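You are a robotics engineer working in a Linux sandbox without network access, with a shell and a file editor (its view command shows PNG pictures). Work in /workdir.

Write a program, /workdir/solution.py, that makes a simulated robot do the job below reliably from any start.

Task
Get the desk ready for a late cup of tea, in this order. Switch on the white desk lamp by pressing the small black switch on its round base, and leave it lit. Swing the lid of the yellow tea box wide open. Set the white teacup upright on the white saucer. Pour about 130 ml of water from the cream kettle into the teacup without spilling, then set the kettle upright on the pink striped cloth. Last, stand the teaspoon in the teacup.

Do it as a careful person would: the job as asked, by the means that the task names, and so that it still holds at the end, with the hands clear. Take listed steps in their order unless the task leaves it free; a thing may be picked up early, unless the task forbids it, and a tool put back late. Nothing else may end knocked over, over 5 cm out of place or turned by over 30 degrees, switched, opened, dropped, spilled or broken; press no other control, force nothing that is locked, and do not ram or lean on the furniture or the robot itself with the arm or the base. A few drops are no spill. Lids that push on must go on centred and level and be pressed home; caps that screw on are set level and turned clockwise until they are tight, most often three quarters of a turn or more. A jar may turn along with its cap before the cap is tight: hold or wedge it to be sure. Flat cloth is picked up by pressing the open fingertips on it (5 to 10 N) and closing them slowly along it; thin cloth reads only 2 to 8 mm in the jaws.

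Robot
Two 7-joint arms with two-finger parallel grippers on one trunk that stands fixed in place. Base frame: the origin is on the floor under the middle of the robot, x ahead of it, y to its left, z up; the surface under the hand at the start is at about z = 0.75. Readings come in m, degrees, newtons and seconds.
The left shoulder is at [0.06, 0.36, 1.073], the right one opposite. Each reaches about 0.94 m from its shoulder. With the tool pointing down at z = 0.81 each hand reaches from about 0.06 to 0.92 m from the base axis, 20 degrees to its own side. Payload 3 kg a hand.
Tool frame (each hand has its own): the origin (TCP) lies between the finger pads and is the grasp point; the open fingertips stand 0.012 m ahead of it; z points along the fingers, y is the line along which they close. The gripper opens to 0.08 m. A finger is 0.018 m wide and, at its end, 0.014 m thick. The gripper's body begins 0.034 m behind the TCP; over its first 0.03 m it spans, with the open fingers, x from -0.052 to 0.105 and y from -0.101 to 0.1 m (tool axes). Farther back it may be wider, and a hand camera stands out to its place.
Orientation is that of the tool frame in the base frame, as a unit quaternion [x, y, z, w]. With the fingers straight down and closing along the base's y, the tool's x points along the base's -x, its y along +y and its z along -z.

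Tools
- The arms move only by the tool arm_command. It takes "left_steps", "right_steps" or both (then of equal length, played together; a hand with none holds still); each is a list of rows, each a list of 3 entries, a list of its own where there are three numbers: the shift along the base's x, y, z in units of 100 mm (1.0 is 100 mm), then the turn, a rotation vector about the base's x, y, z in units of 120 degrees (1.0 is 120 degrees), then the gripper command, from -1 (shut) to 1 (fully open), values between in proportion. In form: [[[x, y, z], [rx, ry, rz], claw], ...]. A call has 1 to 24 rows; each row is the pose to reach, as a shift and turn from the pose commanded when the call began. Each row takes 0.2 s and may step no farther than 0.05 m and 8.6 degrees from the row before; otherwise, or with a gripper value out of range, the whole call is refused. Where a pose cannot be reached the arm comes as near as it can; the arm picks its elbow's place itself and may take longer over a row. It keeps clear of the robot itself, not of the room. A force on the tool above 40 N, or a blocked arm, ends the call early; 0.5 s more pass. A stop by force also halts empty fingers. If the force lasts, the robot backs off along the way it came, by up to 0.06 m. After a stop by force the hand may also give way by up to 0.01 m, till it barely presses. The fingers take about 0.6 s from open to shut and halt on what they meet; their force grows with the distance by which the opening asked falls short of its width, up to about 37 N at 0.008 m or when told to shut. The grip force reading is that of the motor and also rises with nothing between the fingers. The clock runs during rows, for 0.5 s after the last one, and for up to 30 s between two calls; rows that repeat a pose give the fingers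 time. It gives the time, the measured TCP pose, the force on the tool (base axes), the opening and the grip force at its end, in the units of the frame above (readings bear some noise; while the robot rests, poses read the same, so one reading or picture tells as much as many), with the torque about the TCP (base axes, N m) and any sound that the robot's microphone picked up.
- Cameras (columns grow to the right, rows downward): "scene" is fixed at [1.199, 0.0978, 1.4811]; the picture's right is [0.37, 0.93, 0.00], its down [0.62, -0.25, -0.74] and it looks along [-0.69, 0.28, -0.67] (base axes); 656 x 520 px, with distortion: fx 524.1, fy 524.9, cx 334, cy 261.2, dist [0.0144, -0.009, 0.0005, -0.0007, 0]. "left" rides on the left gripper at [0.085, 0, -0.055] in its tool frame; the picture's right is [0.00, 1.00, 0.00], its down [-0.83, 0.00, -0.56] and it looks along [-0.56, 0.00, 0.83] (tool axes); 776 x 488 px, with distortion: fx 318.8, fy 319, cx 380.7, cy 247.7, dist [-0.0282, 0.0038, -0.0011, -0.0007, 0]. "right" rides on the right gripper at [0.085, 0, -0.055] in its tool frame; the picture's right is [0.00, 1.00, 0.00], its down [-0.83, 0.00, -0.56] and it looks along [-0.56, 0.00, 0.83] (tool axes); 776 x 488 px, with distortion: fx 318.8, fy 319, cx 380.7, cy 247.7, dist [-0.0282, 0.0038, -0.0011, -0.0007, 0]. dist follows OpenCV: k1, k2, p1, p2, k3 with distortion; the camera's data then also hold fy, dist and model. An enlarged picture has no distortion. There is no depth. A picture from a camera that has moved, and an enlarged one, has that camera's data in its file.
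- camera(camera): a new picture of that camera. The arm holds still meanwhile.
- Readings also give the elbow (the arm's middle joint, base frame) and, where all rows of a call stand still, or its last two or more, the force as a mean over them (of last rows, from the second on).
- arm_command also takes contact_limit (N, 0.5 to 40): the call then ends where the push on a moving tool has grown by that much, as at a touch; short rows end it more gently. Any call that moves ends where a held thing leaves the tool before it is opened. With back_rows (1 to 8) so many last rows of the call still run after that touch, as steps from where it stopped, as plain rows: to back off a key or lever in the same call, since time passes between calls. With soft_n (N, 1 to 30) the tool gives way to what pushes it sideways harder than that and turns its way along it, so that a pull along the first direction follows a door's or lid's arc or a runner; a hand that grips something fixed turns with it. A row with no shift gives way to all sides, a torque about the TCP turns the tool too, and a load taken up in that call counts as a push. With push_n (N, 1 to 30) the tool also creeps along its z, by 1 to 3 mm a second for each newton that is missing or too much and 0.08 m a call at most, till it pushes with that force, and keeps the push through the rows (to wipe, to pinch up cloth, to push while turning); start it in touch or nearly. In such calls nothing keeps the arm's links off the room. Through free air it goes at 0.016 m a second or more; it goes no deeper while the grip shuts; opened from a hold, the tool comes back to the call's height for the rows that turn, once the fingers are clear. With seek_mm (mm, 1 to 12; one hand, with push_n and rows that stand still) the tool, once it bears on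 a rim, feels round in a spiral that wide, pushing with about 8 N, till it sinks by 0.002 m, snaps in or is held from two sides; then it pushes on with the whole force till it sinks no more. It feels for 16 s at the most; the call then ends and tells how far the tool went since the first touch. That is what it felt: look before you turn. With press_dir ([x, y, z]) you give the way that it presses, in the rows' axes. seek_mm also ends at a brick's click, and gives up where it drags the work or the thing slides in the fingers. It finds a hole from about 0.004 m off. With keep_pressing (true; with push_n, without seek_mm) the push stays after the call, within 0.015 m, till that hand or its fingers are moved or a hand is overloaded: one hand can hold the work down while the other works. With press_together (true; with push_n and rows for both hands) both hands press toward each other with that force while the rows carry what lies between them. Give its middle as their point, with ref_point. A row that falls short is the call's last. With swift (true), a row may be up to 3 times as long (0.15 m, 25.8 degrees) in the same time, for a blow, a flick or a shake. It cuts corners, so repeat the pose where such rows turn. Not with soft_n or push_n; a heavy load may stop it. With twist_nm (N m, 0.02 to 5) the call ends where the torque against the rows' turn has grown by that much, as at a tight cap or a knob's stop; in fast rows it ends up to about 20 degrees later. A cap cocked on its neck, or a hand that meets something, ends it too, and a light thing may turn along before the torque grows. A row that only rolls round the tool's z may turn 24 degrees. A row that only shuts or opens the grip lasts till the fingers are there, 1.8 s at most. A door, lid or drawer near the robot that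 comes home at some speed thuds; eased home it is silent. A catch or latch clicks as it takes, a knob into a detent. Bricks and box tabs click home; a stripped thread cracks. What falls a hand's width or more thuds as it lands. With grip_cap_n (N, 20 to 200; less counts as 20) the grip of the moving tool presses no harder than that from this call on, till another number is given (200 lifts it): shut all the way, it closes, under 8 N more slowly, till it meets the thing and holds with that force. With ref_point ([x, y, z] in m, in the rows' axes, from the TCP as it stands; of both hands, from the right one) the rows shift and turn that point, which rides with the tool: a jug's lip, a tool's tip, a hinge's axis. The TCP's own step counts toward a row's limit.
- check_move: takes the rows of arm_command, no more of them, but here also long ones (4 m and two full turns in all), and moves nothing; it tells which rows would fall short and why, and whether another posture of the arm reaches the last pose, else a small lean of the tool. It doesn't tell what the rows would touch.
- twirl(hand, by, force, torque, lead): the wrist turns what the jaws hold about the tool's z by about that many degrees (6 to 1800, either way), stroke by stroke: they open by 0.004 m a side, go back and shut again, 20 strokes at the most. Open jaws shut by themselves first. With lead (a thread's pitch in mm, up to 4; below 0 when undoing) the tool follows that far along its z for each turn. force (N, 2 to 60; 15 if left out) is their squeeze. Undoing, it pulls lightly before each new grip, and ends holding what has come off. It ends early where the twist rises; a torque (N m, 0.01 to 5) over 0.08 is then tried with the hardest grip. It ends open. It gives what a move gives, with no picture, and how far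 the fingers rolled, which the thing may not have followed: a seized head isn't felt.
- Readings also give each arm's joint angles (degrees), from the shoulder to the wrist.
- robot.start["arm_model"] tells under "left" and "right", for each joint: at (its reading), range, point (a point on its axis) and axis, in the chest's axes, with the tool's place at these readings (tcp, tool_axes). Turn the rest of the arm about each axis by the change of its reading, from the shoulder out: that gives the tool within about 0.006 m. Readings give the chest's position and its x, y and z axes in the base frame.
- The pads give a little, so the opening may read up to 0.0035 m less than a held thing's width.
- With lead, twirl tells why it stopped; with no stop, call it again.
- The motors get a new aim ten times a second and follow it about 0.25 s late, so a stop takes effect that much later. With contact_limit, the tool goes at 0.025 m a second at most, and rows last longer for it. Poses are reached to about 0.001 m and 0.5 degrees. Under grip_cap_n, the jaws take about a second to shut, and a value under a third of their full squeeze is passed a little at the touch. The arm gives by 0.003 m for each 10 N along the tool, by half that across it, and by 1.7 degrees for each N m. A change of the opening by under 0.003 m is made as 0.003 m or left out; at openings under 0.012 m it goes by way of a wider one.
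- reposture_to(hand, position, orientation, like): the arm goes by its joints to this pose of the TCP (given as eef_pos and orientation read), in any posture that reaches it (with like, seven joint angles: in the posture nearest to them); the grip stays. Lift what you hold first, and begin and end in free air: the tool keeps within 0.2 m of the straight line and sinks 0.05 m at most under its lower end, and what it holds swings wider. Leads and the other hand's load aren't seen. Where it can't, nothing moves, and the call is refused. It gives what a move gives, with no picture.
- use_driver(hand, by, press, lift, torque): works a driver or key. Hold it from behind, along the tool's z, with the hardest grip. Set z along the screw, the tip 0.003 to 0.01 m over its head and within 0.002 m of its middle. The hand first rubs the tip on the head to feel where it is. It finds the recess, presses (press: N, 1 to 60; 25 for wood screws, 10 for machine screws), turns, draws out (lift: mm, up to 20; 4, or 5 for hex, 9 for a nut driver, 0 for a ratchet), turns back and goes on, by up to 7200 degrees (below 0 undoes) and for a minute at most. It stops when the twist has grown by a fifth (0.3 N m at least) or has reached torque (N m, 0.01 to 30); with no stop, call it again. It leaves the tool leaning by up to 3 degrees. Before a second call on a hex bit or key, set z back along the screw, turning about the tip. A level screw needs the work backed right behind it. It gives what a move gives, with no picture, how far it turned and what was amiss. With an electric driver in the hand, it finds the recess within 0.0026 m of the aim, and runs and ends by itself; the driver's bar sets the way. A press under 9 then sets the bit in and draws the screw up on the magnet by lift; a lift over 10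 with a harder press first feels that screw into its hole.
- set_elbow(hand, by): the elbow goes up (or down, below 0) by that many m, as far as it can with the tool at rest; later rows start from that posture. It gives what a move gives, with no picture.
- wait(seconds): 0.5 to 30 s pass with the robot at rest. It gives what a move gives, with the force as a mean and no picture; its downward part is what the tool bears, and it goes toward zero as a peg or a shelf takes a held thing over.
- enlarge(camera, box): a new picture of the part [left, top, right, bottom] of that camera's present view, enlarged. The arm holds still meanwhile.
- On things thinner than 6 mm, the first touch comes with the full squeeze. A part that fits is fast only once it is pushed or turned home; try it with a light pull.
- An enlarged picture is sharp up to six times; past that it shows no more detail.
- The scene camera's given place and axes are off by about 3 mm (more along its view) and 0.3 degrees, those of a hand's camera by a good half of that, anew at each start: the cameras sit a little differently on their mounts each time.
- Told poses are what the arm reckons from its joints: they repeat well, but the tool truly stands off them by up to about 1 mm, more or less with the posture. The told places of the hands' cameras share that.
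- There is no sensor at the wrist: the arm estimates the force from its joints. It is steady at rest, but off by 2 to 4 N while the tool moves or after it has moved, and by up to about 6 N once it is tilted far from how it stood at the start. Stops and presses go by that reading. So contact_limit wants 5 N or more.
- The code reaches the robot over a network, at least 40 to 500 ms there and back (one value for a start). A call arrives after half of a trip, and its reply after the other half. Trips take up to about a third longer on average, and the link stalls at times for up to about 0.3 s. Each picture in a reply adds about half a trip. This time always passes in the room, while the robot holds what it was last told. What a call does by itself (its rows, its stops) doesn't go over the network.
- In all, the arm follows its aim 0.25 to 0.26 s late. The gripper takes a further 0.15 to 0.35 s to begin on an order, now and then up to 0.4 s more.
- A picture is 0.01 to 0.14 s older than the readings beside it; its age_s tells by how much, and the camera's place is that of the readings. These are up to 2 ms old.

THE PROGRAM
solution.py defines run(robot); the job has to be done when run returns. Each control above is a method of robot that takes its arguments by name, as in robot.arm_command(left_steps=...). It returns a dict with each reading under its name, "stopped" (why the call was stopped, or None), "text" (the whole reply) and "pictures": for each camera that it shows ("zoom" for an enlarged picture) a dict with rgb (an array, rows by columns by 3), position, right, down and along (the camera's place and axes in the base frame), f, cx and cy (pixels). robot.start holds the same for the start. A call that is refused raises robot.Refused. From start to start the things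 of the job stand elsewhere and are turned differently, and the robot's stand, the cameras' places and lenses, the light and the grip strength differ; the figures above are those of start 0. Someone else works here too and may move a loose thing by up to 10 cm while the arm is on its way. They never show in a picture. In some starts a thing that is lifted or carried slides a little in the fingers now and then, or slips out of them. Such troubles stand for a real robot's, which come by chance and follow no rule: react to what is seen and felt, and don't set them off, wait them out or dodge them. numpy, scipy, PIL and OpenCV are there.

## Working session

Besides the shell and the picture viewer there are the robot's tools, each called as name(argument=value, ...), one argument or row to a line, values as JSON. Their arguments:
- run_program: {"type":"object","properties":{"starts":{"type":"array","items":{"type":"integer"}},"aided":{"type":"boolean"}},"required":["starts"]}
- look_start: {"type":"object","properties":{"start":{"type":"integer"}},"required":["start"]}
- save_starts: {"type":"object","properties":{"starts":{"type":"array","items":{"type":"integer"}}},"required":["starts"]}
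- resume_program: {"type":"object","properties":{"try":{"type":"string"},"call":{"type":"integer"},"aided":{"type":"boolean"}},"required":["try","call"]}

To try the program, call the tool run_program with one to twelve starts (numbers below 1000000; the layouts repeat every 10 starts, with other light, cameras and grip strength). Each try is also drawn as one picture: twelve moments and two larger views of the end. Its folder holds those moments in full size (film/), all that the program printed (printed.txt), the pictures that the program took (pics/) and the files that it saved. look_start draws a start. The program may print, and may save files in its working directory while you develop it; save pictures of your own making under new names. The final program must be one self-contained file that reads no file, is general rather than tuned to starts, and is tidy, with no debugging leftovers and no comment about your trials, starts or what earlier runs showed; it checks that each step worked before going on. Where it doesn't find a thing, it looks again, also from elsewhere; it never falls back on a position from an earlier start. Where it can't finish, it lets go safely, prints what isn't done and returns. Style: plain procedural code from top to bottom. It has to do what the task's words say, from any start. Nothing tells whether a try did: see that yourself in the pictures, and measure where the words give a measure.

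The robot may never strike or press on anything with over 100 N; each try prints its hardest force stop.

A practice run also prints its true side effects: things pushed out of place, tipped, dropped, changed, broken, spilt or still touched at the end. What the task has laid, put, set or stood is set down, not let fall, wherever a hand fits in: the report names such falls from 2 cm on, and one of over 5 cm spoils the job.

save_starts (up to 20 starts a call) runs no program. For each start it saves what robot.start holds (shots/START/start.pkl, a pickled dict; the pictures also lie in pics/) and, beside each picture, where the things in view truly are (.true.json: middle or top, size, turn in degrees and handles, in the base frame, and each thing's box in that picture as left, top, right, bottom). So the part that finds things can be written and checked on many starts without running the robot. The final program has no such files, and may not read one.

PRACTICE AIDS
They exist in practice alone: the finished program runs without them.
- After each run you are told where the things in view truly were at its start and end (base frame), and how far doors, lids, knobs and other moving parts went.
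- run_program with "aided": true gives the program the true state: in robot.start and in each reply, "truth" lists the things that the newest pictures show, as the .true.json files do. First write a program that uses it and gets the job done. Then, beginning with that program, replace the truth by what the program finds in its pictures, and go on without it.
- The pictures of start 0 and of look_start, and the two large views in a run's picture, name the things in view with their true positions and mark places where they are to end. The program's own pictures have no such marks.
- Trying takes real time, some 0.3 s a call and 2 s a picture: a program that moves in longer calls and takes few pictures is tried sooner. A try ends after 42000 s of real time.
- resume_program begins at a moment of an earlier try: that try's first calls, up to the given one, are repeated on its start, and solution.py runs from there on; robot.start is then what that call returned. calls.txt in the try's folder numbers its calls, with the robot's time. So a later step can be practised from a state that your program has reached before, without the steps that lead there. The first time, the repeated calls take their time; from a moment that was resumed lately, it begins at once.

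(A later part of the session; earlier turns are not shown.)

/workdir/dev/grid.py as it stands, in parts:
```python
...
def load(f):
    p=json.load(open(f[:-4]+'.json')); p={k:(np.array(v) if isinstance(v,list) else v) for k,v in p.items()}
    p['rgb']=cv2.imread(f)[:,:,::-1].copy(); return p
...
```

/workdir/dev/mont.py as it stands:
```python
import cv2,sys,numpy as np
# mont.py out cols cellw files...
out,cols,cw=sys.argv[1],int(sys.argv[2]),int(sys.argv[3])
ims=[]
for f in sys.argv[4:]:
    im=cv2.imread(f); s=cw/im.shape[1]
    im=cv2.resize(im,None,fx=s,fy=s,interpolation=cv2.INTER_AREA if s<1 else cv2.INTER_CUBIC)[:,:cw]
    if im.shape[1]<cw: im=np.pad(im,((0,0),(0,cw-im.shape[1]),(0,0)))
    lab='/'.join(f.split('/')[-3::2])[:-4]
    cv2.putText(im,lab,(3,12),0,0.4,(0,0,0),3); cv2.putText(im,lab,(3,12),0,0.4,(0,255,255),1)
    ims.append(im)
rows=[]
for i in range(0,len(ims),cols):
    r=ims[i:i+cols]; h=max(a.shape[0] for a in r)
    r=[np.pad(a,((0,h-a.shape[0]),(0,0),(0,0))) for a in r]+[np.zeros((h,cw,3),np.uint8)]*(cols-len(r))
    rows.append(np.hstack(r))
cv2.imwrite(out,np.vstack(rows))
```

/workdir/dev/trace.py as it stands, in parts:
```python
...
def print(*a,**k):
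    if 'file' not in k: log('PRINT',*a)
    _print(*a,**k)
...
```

run_program(
  starts=[56],
  aided=true,
)

```text
start 56: the program crashed; ended at 109 s after 38 calls; force stops 0; side effects: scale power was changed; scale power was pressed out of turn; picture: runs/040_start56/film.png
truly, at the start (base frame, m): desk lamp switch middle [0.893, -0.166, 0.772], slid to -0.0 (shut 0.0, open 0.002); tea box lid middle [0.649, -0.12, 0.8], turned to -0.0 degrees (shut 0.0, open 115.0); teacup middle [0.452, -0.094, 0.781], turned -145.0 degrees; saucer middle [0.57, -0.29, 0.76], turned -90.0 degrees; kettle middle [0.391, -0.29, 0.848], turned 0.0 degrees; dish cloth middle [0.41, -0.5, 0.753], its own corners [[0.334, -0.423, 0.751], [0.333, -0.43, 0.753], [0.337, -0.429, 0.754], [0.341, -0.426, 0.756]], 27% lying open; teaspoon middle [0.615, -0.45, 0.757], turned -21.0 degrees; kettle lid middle [0.363, -0.289, 0.949], turned to -0.0 degrees (shut 0.0, open 82.0); tea box middle [0.65, -0.12, 0.774], turned -90.0 degrees; kettle switch middle [0.415, -0.387, 0.772], turned to -0.0 degrees (shut 0.0, open 14.0); scale power key middle [0.588, -0.554, 0.766], slid to -0.0 (shut 0.0, open 0.002); desk lamp middle [0.89, -0.081, 0.978], turned -145.0 degrees; scale tare key middle [0.573, -0.665, 0.766], slid to -0.0 (shut 0.0, open 0.002); desk scale middle [0.656, -0.62, 0.759], turned -98.0 degrees; game console middle [0.74, -0.31, 0.767], turned -90.0 degrees
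truly, at the end (base frame, m): desk lamp switch middle [0.893, -0.166, 0.772], slid to -0.0 (shut 0.0, open 0.002); tea box lid middle [0.649, -0.12, 0.8], turned to -0.0 degrees (shut 0.0, open 115.0); teacup middle [0.452, -0.094, 0.781], turned -145.0 degrees; saucer middle [0.57, -0.29, 0.76], turned -90.0 degrees; kettle middle [0.391, -0.29, 0.848], turned 0.0 degrees; dish cloth middle [0.41, -0.5, 0.753], its own corners [[0.334, -0.423, 0.751], [0.333, -0.43, 0.753], [0.337, -0.429, 0.754], [0.341, -0.426, 0.756]], 27% lying open; teaspoon middle [0.615, -0.45, 0.757], turned -21.0 degrees
truly, parts that move: desk lamp switch slides from 0 (shut) to 2 (open) mm: -0 at the start, -0 to -0 on the way, -0 at the end; tea box lid turns from 0 (shut) to 115 (open) degrees: -0 at the start, -0 to -0 on the way, -0 at the end; kettle lid turns from 0 (shut) to 82 (open) degrees: -0 at the start, -0 to -0 on the way, -0 at the end; kettle switch turns from 0 (shut) to 14 (open) degrees: -0 at the start, -0 to -0 on the way, -0 at the end; scale power key slides from 0 (shut) to 2 (open) mm: -0 at the start, -0 to 0.8 on the way, -0 at the end; scale tare key slides from 0 (shut) to 2 (open) mm: -0 at the start, -0 to -0 on the way, -0 at the end
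Traceback (most recent call last):
  File "solution.py", line 2203, in run
    begin(robot); weigh_cup(False); return
                  ~~~~~~~~~^^^^^^^
  File "solution.py", line 2197, in weigh_cup
    shift(pan,0.018); read_scale('cup')
    ~~~~~^^^^^^^^^^^
  File "solution.py", line 2193, in shift
    plan=best(plan_cup_way(plan_cup_grasp()),'x'); h=plan['hand']; set_jaws(h,0.03); travel(h,plan['first']); move(h,plan['aim'],step=0.008); set_jaws(h,0)
  File "solution.py", line 2122, in g
    r=f(*a,**k)
  File "solution.py", line 1265, in best
    raise Failed(f"no way to {what}")
<run_path>.Failed: no way to x
```

```bash
cd /workdir && ls runs/039_start59 runs/039_start59/film; ls runs/039_start59/pics | grep png | sed -n '95,130p' | tr '\n' ' '; python3 - <<'E'
import pickle,numpy as np
D=pickle.load(open('/workdir/runs/039_start59/dump.pkl','rb'))
for i,d in enumerate(D):
    t=d['truth'].get('teaspoon')
    if i>len(D)-75 and i<len(D)-40: print(i,d['cam'],d['tag'],[ (h,round(a['width'],4),a['holds']) for h,a in d['arms'].items()],t['centre'],t.get('tilt'),t.get('yaw'))
E
```

```text
runs/039_start59:
calls.txt
dump.pkl
film
film.png
log.txt
pics
printed.txt
solution.py
watch.pkl

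runs/039_start59/film:
00_0s.png
01_70s.png
02_88s.png
03_132s.png
04_184s.png
05_232s.png
06_295s.png
07_346s.png
08_457s.png
09_573s.png
10_622s.png
11_663s.png
212_zoom.png 213_zoom.png 214_zoom.png 215_zoom.png 216_zoom.png 217_zoom.png 218_zoom.png 223_right.png 225_right.png 235_right.png 243_left.png 245_left.png 251_scene.png 252_left.png 253_right.png 264_scene.png 265_left.png 266_right.png 267_zoom.png 268_zoom.png 269_zoom.png 270_zoom.png 271_zoom.png 272_zoom.png 273_zoom.png 274_zoom.png 276_right.png 277_zoom.png 278_zoom.png 279_zoom.png 280_zoom.png 287_right.png 291_scene.png 292_left.png 293_right.png 294_zoom.png 30 scene survey  [('left', 0.0301, None), ('right', 0.0297, None)] [0.59, -0.411, 0.757] 0 -5.0
31 left survey  [('left', 0.0301, None), ('right', 0.0297, None)] [0.59, -0.411, 0.757] 0 -5.0
32 right survey  [('left', 0.0301, None), ('right', 0.0297, None)] [0.59, -0.411, 0.757] 0 -5.0
33 right look_closely kettle [('left', 0.0301, None), ('right', 0.0458, None)] [0.59, -0.411, 0.757] 0 -5.0
34 right look_closely kettle [('left', 0.0301, None), ('right', 0.0458, None)] [0.59, -0.411, 0.757] 0 -5.0
35 right look_closely kettle [('left', 0.0301, None), ('right', 0.0458, None)] [0.59, -0.411, 0.757] 0 -5.0
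36 right look_at_load  [('left', 0.0301, None), ('right', 0.0227, 'kettle')] [0.59, -0.411, 0.757] 0 -5.0
37 scene survey  [('left', 0.0301, None), ('right', 0.0227, 'kettle')] [0.59, -0.411, 0.757] 0 -5.0
38 left survey  [('left', 0.0301, None), ('right', 0.0227, 'kettle')] [0.59, -0.411, 0.757] 0 -5.0
39 right survey  [('left', 0.0301, None), ('right', 0.0227, 'kettle')] [0.59, -0.411, 0.757] 0 -5.0
40 right look_at_load  [('left', 0.0301, None), ('right', 0.0227, 'kettle')] [0.59, -0.411, 0.757] 0 -5.0
41 right look_at_load  [('left', 0.0301, None), ('right', 0.0227, 'kettle')] [0.59, -0.411, 0.757] 0 -5.0
42 right look_at_load  [('left', 0.0301, None), ('right', 0.0227, 'kettle')] [0.59, -0.411, 0.757] 0 -5.0
43 right look_at_load  [('left', 0.0301, None), ('right', 0.0227, 'kettle')] [0.59, -0.411, 0.757] 0 -5.0
44 scene survey  [('left', 0.0301, None), ('right', 0.0227, 'kettle')] [0.59, -0.411, 0.757] 0 -5.0
45 left survey  [('left', 0.0301, None), ('right', 0.0227, 'kettle')] [0.59, -0.411, 0.757] 0 -5.0
46 right survey  [('left', 0.0301, None), ('right', 0.0227, 'kettle')] [0.59, -0.411, 0.757] 0 -5.0
47 scene frame_cup  [('left', 0.0301, None), ('right', 0.0227, 'kettle')] [0.59, -0.411, 0.757] 0 -5.0
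48 right look_at_load  [('left', 0.0301, None), ('right', 0.0227, 'kettle')] [0.59, -0.411, 0.757] 0 -5.0
49 right look_at_load  [('left', 0.0301, None), ('right', 0.0227, 'kettle')] [0.59, -0.411, 0.757] 0 -5.0
50 right look_at_load  [('left', 0.0301, None), ('right', 0.0227, 'kettle')] [0.59, -0.411, 0.757] 0 -5.0
51 right look_at_load  [('left', 0.0301, None), ('right', 0.0227, 'kettle')] [0.59, -0.411, 0.757] 0 -5.0
52 right look_at_load  [('left', 0.0301, None), ('right', 0.0227, 'kettle')] [0.59, -0.411, 0.757] 0 -5.0
53 right look_at_load  [('left', 0.0301, None), ('right', 0.0227, 'kettle')] [0.59, -0.411, 0.757] 0 -5.0
54 scene survey  [('left', 0.0301, None), ('right', 0.0227, 'kettle')] [0.59, -0.411, 0.757] 0 -5.0
55 left survey  [('left', 0.0301, None), ('right', 0.0227, 'kettle')] [0.59, -0.411, 0.757] 0 -5.0
56 right survey  [('left', 0.0301, None), ('right', 0.0227, 'kettle')] [0.59, -0.411, 0.757] 0 -5.0
57 right look_at_load  [('left', 0.0301, None), ('right', 0.0227, 'kettle')] [0.59, -0.411, 0.757] 0 -5.0
58 right look_at_load  [('left', 0.0301, None), ('right', 0.0227, 'kettle')] [0.59, -0.411, 0.757] 0 -5.0
59 scene survey  [('left', 0.0301, None), ('right', 0.0227, 'kettle')] [0.59, -0.411, 0.757] 0 -5.0
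60 left survey  [('left', 0.0301, None), ('right', 0.0227, 'kettle')] [0.59, -0.411, 0.757] 0 -5.0
61 right survey  [('left', 0.0301, None), ('right', 0.0227, 'kettle')] [0.59, -0.411, 0.757] 0 -5.0
62 right look_closely kettle [('left', 0.0301, None), ('right', 0.0458, None)] [0.59, -0.411, 0.757] 0 -5.0
63 scene survey  [('left', 0.0301, None), ('right', 0.0458, None)] [0.59, -0.411, 0.757] 0 -5.0
```

```bash
cd /workdir && python3 dev/mont.py view/a.png 2 776 runs/039_start59/pics/{235_right,245_left,252_left,264_scene}.png; python3 - <<'E'
import pickle,numpy as np
D=pickle.load(open('/workdir/runs/039_start59/dump.pkl','rb'))
for i,d in enumerate(D):
    t=d['truth'].get('teaspoon')
    if 64<i<78: print(i,d['cam'],d['tag'],[ (h,round(a['width'],4),a['holds']) for h,a in d['arms'].items()],t['centre'],t.get('tilt'),t.get('yaw'))
E
```

```text
65 right survey  [('left', 0.0301, None), ('right', 0.0458, None)] [0.59, -0.411, 0.757] 0 -5.0
66 right look_closely spoon [('left', 0.0301, None), ('right', 0.0297, None)] [0.59, -0.411, 0.757] 0 -5.0
67 right look_closely spoon [('left', 0.0301, None), ('right', 0.0297, None)] [0.59, -0.411, 0.757] 0 -5.0
68 right look_closely spoon [('left', 0.0301, None), ('right', 0.0301, None)] [0.36, -0.27, 0.757] 13 13.0
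69 left look_closely spoon [('left', 0.0301, None), ('right', 0.0301, None)] [0.36, -0.27, 0.757] 13 13.0
70 left look_closely spoon [('left', 0.0301, None), ('right', 0.0301, None)] [0.36, -0.27, 0.757] 13 13.0
71 scene survey  [('left', 0.0063, 'spoon'), ('right', 0.0301, None)] [0.36, -0.269, 0.772] 13 13.0
72 left survey  [('left', 0.0063, 'spoon'), ('right', 0.0301, None)] [0.36, -0.269, 0.772] 13 13.0
73 right survey  [('left', 0.0063, 'spoon'), ('right', 0.0301, None)] [0.36, -0.269, 0.772] 13 13.0
74 scene survey  [('left', 0.0301, None), ('right', 0.0301, None)] [0.554, -0.314, 0.811] 44 55.0
75 left survey  [('left', 0.0301, None), ('right', 0.0301, None)] [0.554, -0.314, 0.811] 44 55.0
76 right survey  [('left', 0.0301, None), ('right', 0.0301, None)] [0.554, -0.314, 0.811] 44 55.0
77 right seek spoon [('left', 0.0301, None), ('right', 0.0301, None)] [0.554, -0.314, 0.811] 44 55.0
```

View /workdir/view/a.png

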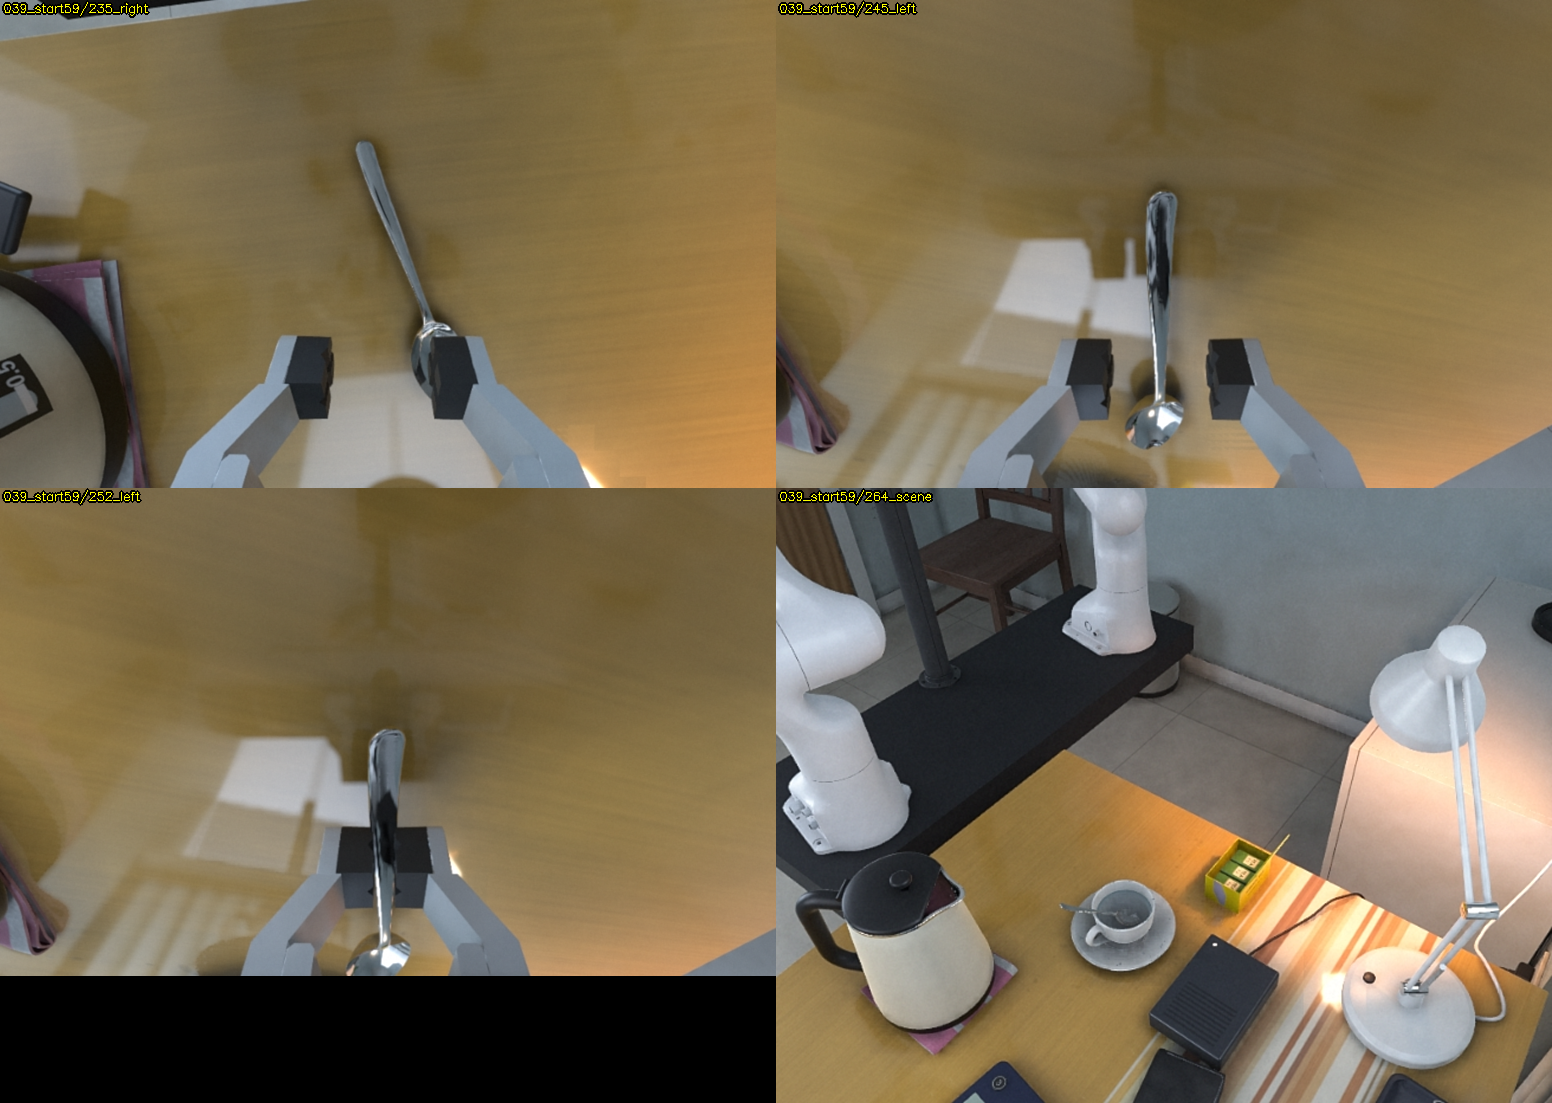

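```bash
cd /workdir
cat > solution.py <<'E'
def run(robot):
    print(robot.start['text'])
    for c in ('left','scene','right'):
        r=robot.camera(camera=c)
        print([t for t in r['truth'] if t['name']=='teaspoon'])
    robot.enlarge(camera='left',box=[280,200,500,488])
    print(robot.arm_command(right_steps=[[[0,0,0],[0,0,0],-1]]*6)['text'])
    print(robot.wait(seconds=2)['text'])
E
python3 - <<'E'
import pickle,glob
for f in sorted(glob.glob('/workdir/runs/03[029]_*/dump.pkl')):
    D=pickle.load(open(f,'rb')); w=[]
    for d in D:
        for h,a in d['arms'].items():
            if a['holds']=='spoon' and (not w or w[-1]!=round(a['width'],4)): w.append(round(a['width'],4))
    print(f.split('/')[3],w)
E
```

```text
030_start30 []
030_start31 []
030_start32 [0.0066]
030_start33 [0.0061, 0.0241, 0.0065, 0.0061]
030_start34 [0.0066]
030_start35 [0.0066]
030_start36 []
030_start37 [0.0072]
030_start38 [0.0067]
030_start39 [0.0065, 0.0063]
032_start40 []
032_start41 [0.0017]
032_start42 [0.0067]
032_start43 [0.0069]
032_start44 [0.0018]
032_start45 [0.0065]
032_start46 [0.0066]
032_start47 []
032_start48 [0.0066]
032_start49 [0.0067]
039_start50 [0.0067]
039_start51 [0.0018]
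039_start52 [0.0015]
039_start53 [0.0066]
039_start54 [0.0019]
039_start55 [0.0067]
039_start56 []
039_start57 [0.0067]
039_start58 []
039_start59 [0.0063]
```

resume_program(
  try="039_start59",
  call=229,
  aided=true,
)

```text
start 59: the program ran to its end; ended at 453 s after 6 calls; force stops 0; side effects: teaspoon is still touched; picture: runs/041_start59/film.png
truly, at the start (base frame, m): desk lamp switch middle [0.893, -0.166, 0.772], slid to -0.0 (shut 0.0, open 0.002); tea box lid middle [0.649, -0.12, 0.8], turned to -0.0 degrees (shut 0.0, open 115.0); teacup middle [0.39, -0.129, 0.781], turned -96.0 degrees; saucer middle [0.57, -0.29, 0.76], turned -90.0 degrees; kettle middle [0.391, -0.29, 0.848], turned 0.0 degrees; dish cloth middle [0.41, -0.5, 0.753], its own corners [[0.334, -0.423, 0.751], [0.333, -0.43, 0.753], [0.337, -0.429, 0.754], [0.341, -0.426, 0.756]], 27% lying open; teaspoon middle [0.59, -0.411, 0.757], turned -5.0 degrees; kettle lid middle [0.363, -0.289, 0.949], turned to -0.0 degrees (shut 0.0, open 82.0); kettle switch middle [0.415, -0.387, 0.772], turned to -0.0 degrees (shut 0.0, open 14.0); scale power key middle [0.588, -0.554, 0.766], slid to -0.0 (shut 0.0, open 0.002); scale tare key middle [0.573, -0.665, 0.766], slid to -0.0 (shut 0.0, open 0.002); desk scale middle [0.656, -0.62, 0.759], turned -98.0 degrees; tea box middle [0.65, -0.12, 0.774], turned -90.0 degrees; wallet middle [0.775, -0.45, 0.759], turned -78.0 degrees; game console middle [0.74, -0.31, 0.767], turned -90.0 degrees; desk lamp middle [0.89, -0.081, 0.978], turned -145.0 degrees
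truly, at the end (base frame, m): desk lamp switch middle [0.893, -0.166, 0.772], slid to -0.0 (shut 0.0, open 0.002); tea box lid middle [0.699, -0.12, 0.829], turned to 111.5 degrees (shut 0.0, open 115.0); teacup middle [0.57, -0.3, 0.787], turned -100.0 degrees; saucer middle [0.57, -0.29, 0.76], turned -90.0 degrees; kettle middle [0.385, -0.519, 0.852], turned -147.0 degrees; dish cloth middle [0.413, -0.497, 0.752], its own corners [[0.338, -0.42, 0.751], [0.337, -0.427, 0.753], [0.341, -0.426, 0.755], [0.346, -0.423, 0.758]], 26% lying open; teaspoon middle [0.525, -0.322, 0.892], turned 49.0 degrees; kettle lid middle [0.409, -0.505, 0.953], turned to -0.0 degrees (shut 0.0, open 82.0); game console middle [0.74, -0.31, 0.767], turned -90.0 degrees; vacuum packet of tea middle [0.659, -0.148, 0.775], turned -89.0 degrees; kettle switch middle [0.312, -0.45, 0.777], turned to 0.0 degrees (shut 0.0, open 14.0); scale power key middle [0.588, -0.554, 0.766], slid to -0.0 (shut 0.0, open 0.002); vacuum packet of tea middle [0.658, -0.12, 0.775], turned -90.0 degrees; tea box middle [0.658, -0.12, 0.774], turned -90.0 degrees; vacuum packet of tea middle [0.659, -0.092, 0.775], turned -89.0 degrees; wallet middle [0.775, -0.45, 0.759], turned -78.0 degrees
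truly, parts that move: desk lamp switch slides from 0 (shut) to 2 (open) mm: -0 at the start, -0 to 2 on the way, -0 at the end; tea box lid turns from 0 (shut) to 115 (open) degrees: -0 at the start, -0 to 111.5 on the way, 111.5 at the end; kettle lid turns from 0 (shut) to 82 (open) degrees: -0 at the start, -0 to -0 on the way, -0 at the end; kettle switch turns from 0 (shut) to 14 (open) degrees: -0 at the start, -0 to -0 on the way, 0 at the end; scale power key slides from 0 (shut) to 2 (open) mm: -0 at the start, -0 to -0 on the way, -0 at the end; scale tare key slides from 0 (shut) to 2 (open) mm: -0 at the start, -0 to -0 on the way, -0 at the end; exercise book cover turns from 180 (shut) to 0 (open) degrees: 0 at the start, 0 to 0 on the way, 0 at the end
15, -0.02]
right_width: 0.0301
right_grasp_force: 0.1
right_joint angles: [-16.1, -55.3, -26.4, 130.5, -10.2, 98.6, -77.8]
right_elbow: [-0.1592, -0.335, 1.314]
left joints allow a turn about the tool's z of: [320.0, -30.0]
chest position: [0.0001, -0.0, 1.0729]
chest axes: [[1.0, 0.0, 0.0], [0.0, 1.0, 0.0], [0.0, 0.0, 1.0]]
[{'name': 'teaspoon', 'centre': [0.525, -0.322, 0.892], 'size': [0.14, 0.029, 0.014], 'yaw': 49.0, 'tilt': 96, 'foot_top_z': [0.829, 0.954], 'handles': [[0.517, -0.332, 0.906]]}]
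[{'name': 'teaspoon', 'centre': [0.525, -0.322, 0.892], 'size': [0.14, 0.029, 0.014], 'yaw': 49.0, 'tilt': 96, 'foot_top_z': [0.829, 0.954], 'handles': [[0.517, -0.332, 0.906]]}]
[{'name': 'teaspoon', 'centre': [0.525, -0.322, 0.892], 'size': [0.14, 0.029, 0.014], 'yaw': 49.0, 'tilt': 96, 'foot_top_z': [0.829, 0.954], 'handles': [[0.517, -0.332, 0.906]]}]
clock: 450.4
left_eef_pos: [0.5191, -0.3283, 0.9211]
left_orientation: [-0.484, 0.779, -0.212, -0.338]
left_force: [4.5, -0.5, 1.4]
left_mean force: [4.51, -0.54, 1.4]
left_torque: [-0.46, 0.06, -0.23]
left_width: 0.001
left_grasp_force: 37.9
left_joint angles: [43.0, 56.1, 11.3, 63.7, 45.6, 50.5, 84.8]
left_elbow: [0.2741, 0.1392, 1.1819]
right_eef_pos: [0.2182, -0.595, 1.2628]
right_orientation: [-0.369, 0.924, 0.037, 0.095]
right_force: [-1.1, 0.4, 0.2]
right_mean force: [-1.05, 0.53, 0.25]
right_torque: [0.06, -0.14, -0.02]
right_width: 0.0
right_grasp_force: 28.8
right_joint angles: [-16.1, -55.3, -26.4, 130.5, -10.2, 98.6, -77.9]
right_elbow: [-0.1592, -0.335, 1.314]
right joints allow a turn about the tool's z of: [280.0, -190.0]
chest position: [0.0001, -0.0, 1.0729]
chest axes: [[1.0, 0.0, 0.0], [0.0, 1.0, 0.0], [0.0, 0.0, 1.0]]
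clock: 452.9
left_eef_pos: [0.5191, -0.3283, 0.9211]
left_orientation: [-0.484, 0.779, -0.212, -0.338]
left_force: [4.5, -0.5, 1.4]
left_mean force: [4.47, -0.54, 1.39]
left_torque: [-0.46, 0.06, -0.22]
left_width: 0.001
left_grasp_force: 38.3
left_joint angles: [43.0, 56.1, 11.3, 63.7, 45.6, 50.5, 84.8]
left_elbow: [0.2741, 0.1392, 1.1819]
right_eef_pos: [0.2182, -0.595, 1.2628]
right_orientation: [-0.369, 0.924, 0.037, 0.095]
right_force: [-1.0, 0.5, 0.3]
right_mean force: [-1.07, 0.54, 0.24]
right_torque: [0.05, -0.14, -0.03]
right_width: 0.0
right_grasp_force: 28.6
right_joint angles: [-16.1, -55.3, -26.4, 130.5, -10.2, 98.6, -77.9]
right_elbow: [-0.1592, -0.335, 1.314]
chest position: [0.0001, -0.0, 1.0729]
chest axes: [[1.0, 0.0, 0.0], [0.0, 1.0, 0.0], [0.0, 0.0, 1.0]]
```

```bash
cd /workdir
cp -r dev/src dev/old/src_039; cat dev/ed.py; cat dev/plans.py; cat dev/pv.py | head -70
```

```text
def sub(f,old,new,n=1):
    p='/workdir/dev/'+(f if f.endswith('.py') else 'src/'+f+'.py'); s=open(p).read()
    if isinstance(old,tuple):
        i=s.index(old[0]); j=s.index(old[1],i) if old[1] else len(s); s=s[:i]+new+s[j:]
    else:
        assert s.count(old)==n,(f,old,s.count(old)); s=s.replace(old,new)
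    open(p,'w').write(s)
exec(open('/workdir/dev/off.py').read())
travel=fake_travel
frame_cup=lambda camera:[0,0,1,1]
def show(tag,f):
    t=time.time(); P=f(); t=time.time()-t
    if not P: print('  ',tag,'NONE %.1fs'%t); return
    p=P[0]; print('  ',tag,p['hand'],'ease %.2f cost %.2f n=%d %.1fs'%(p['ease'],p['cost'],len(P),t),'nudge %.0f'%np.degrees(yaw_of(p.get('nudge',UNMOVED))),'route',len(find_route(p['hand'],p['first']) or [])); return p
def eased(tag,planner,name,shifter,wanted):
    p=show(tag,planner); e=p['ease'] if p else 0
    if e<wanted:
        q=show('   shift',lambda:shifter(e))
        if q: state['things'][name]=q['shift stops'][-1]; print('       to',state['things'][name][0],np.degrees(yaw_of(state['things'][name])).round(),'top',max(s[0][2] for s in q['shift stops'])); p=show('   then '+tag,planner)
    return p
def whole():
    for h in HANDS: go_home(h)
    T=state['things']
    show('lamp',plan_lamp); eased('lid',plan_lid,'cup',plan_cup_shift,0.05); state['lid open']=True; p=show('cup',lambda: plan_cup_way(plan_cup_grasp()))
    if not p: return
    state['free spots'].append(T['cup'][0]); T['cup']=p['on stops'][-1]
    p=eased('kettle',plan_kettle,'kettle',plan_kettle_turn,0.45)
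    if not p: return
    print('      yaws',[int(np.degrees(yaw_of(p[k+' stops'][-1]))) for k in ('lift','over','rest')])
    h=p['hand']; way=[joined(T['kettle'],p['grip'])]+[w for leg in ('lift','over') for w in p[leg]]; put(h,p['first']); q=follow(h,p['first'][None],[[pose_of(h),*p['in'],*way[1:]]])[0][0,-1]
    put(h,q); state[h].update(holds='kettle',grip=p['grip'],load=load_of('kettle',p['grip']),opening=0); t=time.time(); o=other_hand(h)
    try: c=post_watcher(h,p)[0]
    except Failed as e: c='FAILED'
    d=(placed(CAMERA_PLACE,pose_of(o)) if c==o else state['scene eye'])-T['cup'][0]
    print('      watcher',c,'dist %.2f el %.0f az %.0f %.1fs'%(np.linalg.norm(d),np.degrees(np.arcsin(unit(d)[2])),np.degrees(wrap(bearing(d)-yaw_of(p['over stops'][-1]))),time.time()-t))
    go_home(o); state[h].update(holds=None,load=np.zeros((0,4))); put(h,state[h]['home'])
    state['free spots'].append(T['kettle'][0]); T['kettle']=p['land stops'][-1]
    eased('spoon',plan_spoon,'spoon',plan_spoon_shift,0.25)
if __name__=='__main__':
  for i in map(int,sys.argv[1:]):
    load_start(i); print(i); whole()
exec(open('/workdir/dev/off.py').read())
from grid import load
import time
def run_pics(run):
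    D=pickle.load(open(f'/workdir/runs/{run}/dump.pkl','rb')); P=[p for p in sorted(glob.glob(f'/workdir/runs/{run}/pics/*.png')) if 'zoom' not in p and '/000_' not in p]
    return list(zip(D,P))
RUNS=['027_start2']+['028_start%d'%i for i in (10,11,13,14,15,16,17,18,19)]+['029_start%d'%i for i in range(20,30)]
if os.environ.get('RUNS'): RUNS=[r.split('/')[3] for r in sorted(glob.glob('/workdir/runs/%s_start*/dump.pkl'%os.environ['RUNS'])) if len(pickle.load(open(r,'rb')))>9]
def enter(d):
    """set the state to that of a dump entry; gives the true things"""
    R=dict(state['readings'])
    for h in HANDS:
        a=d['arms'][h]; R[h+'_joint angles']=np.degrees(a['q']); R[h+'_eef_pos']=a['pose'][0]; R[h+'_orientation']=Rotation.from_matrix(a['pose'][1]).as_quat(); R[h+'_width']=a['width']
        state[h].update(holds=a['holds'],grip=a['grip'],opening=a['width'])
    state['readings']=R; T=true_things(d['truth']); state['things']=dict(T)
    SHAPES['box']=box_shape(np.radians(d['truth']['tea box lid']['now'])); state['lid open']=d['lid']
    return T
def draw(im,view,name,pose,s=1,col=(0,0,255),count=900,probes=False):
    p,c,sh=expected(view,name,pose,count)
    for q,k in zip((pixels(view,placed(p,pose))+0.5)*s-0.5,c):
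        if k<DIRECTIONS: cv2.circle(im,tuple(np.round(q*8).astype(int)),5,col,-1,cv2.LINE_AA,3)
        elif probes: cv2.circle(im,tuple(np.round(q).astype(int)),0,(0,255,0),-1)
def crop(pic,view,items,size=380,pad=1.25,label=''):
    s=3; im=cv2.resize(pic['rgb'][:,:,::-1],None,fx=s,fy=s,interpolation=cv2.INTER_CUBIC); name,pose=items[0][:2]
    q=pixels(view,placed(outline(name,placed(view['eye'],inverse(pose)))[0],pose)); q=np.clip(q,0,view['size'])
    c=(q.min(0)+q.max(0))/2; r=max((q.max(0)-q.min(0)).max()/2*pad,20); k=size/(2*r)
    M=np.array([[k,0,size/2-k*c[0]],[0,k,size/2-k*c[1]]]); im=cv2.warpAffine(pic['rgb'][:,:,::-1].copy(),M,(size,size),flags=cv2.INTER_CUBIC)
    for it,col in zip(items,((0,0,255),(0,255,0),(255,0,0))):
        p,ch,sh=expected(view,it[0],it[1],500)
        for x in pixels(view,placed(p[ch<DIRECTIONS],it[1]))*k+M[:,2]: cv2.circle(im,tuple(np.round(x*8).astype(int).tolist()),4,col,-1,cv2.LINE_AA,3)
    cv2.putText(im,label,(3,12),0,0.4,(0,0,0),3); cv2.putText(im,label,(3,12),0,0.4,(0,255,255),1)
    return im
def sheet(ims,cols,out='view/a.png'):
    ims=ims+[np.zeros_like(ims[0])]*(-len(ims)%cols); cv2.imwrite('/workdir/'+out,np.vstack([np.hstack(ims[i:i+cols]) for i in range(0,len(ims),cols)]))
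def err(p,t): return np.r_[1000*(p[0]-t[0])[:2],np.degrees(wrap(yaw_of(p)-yaw_of(t)))]
```

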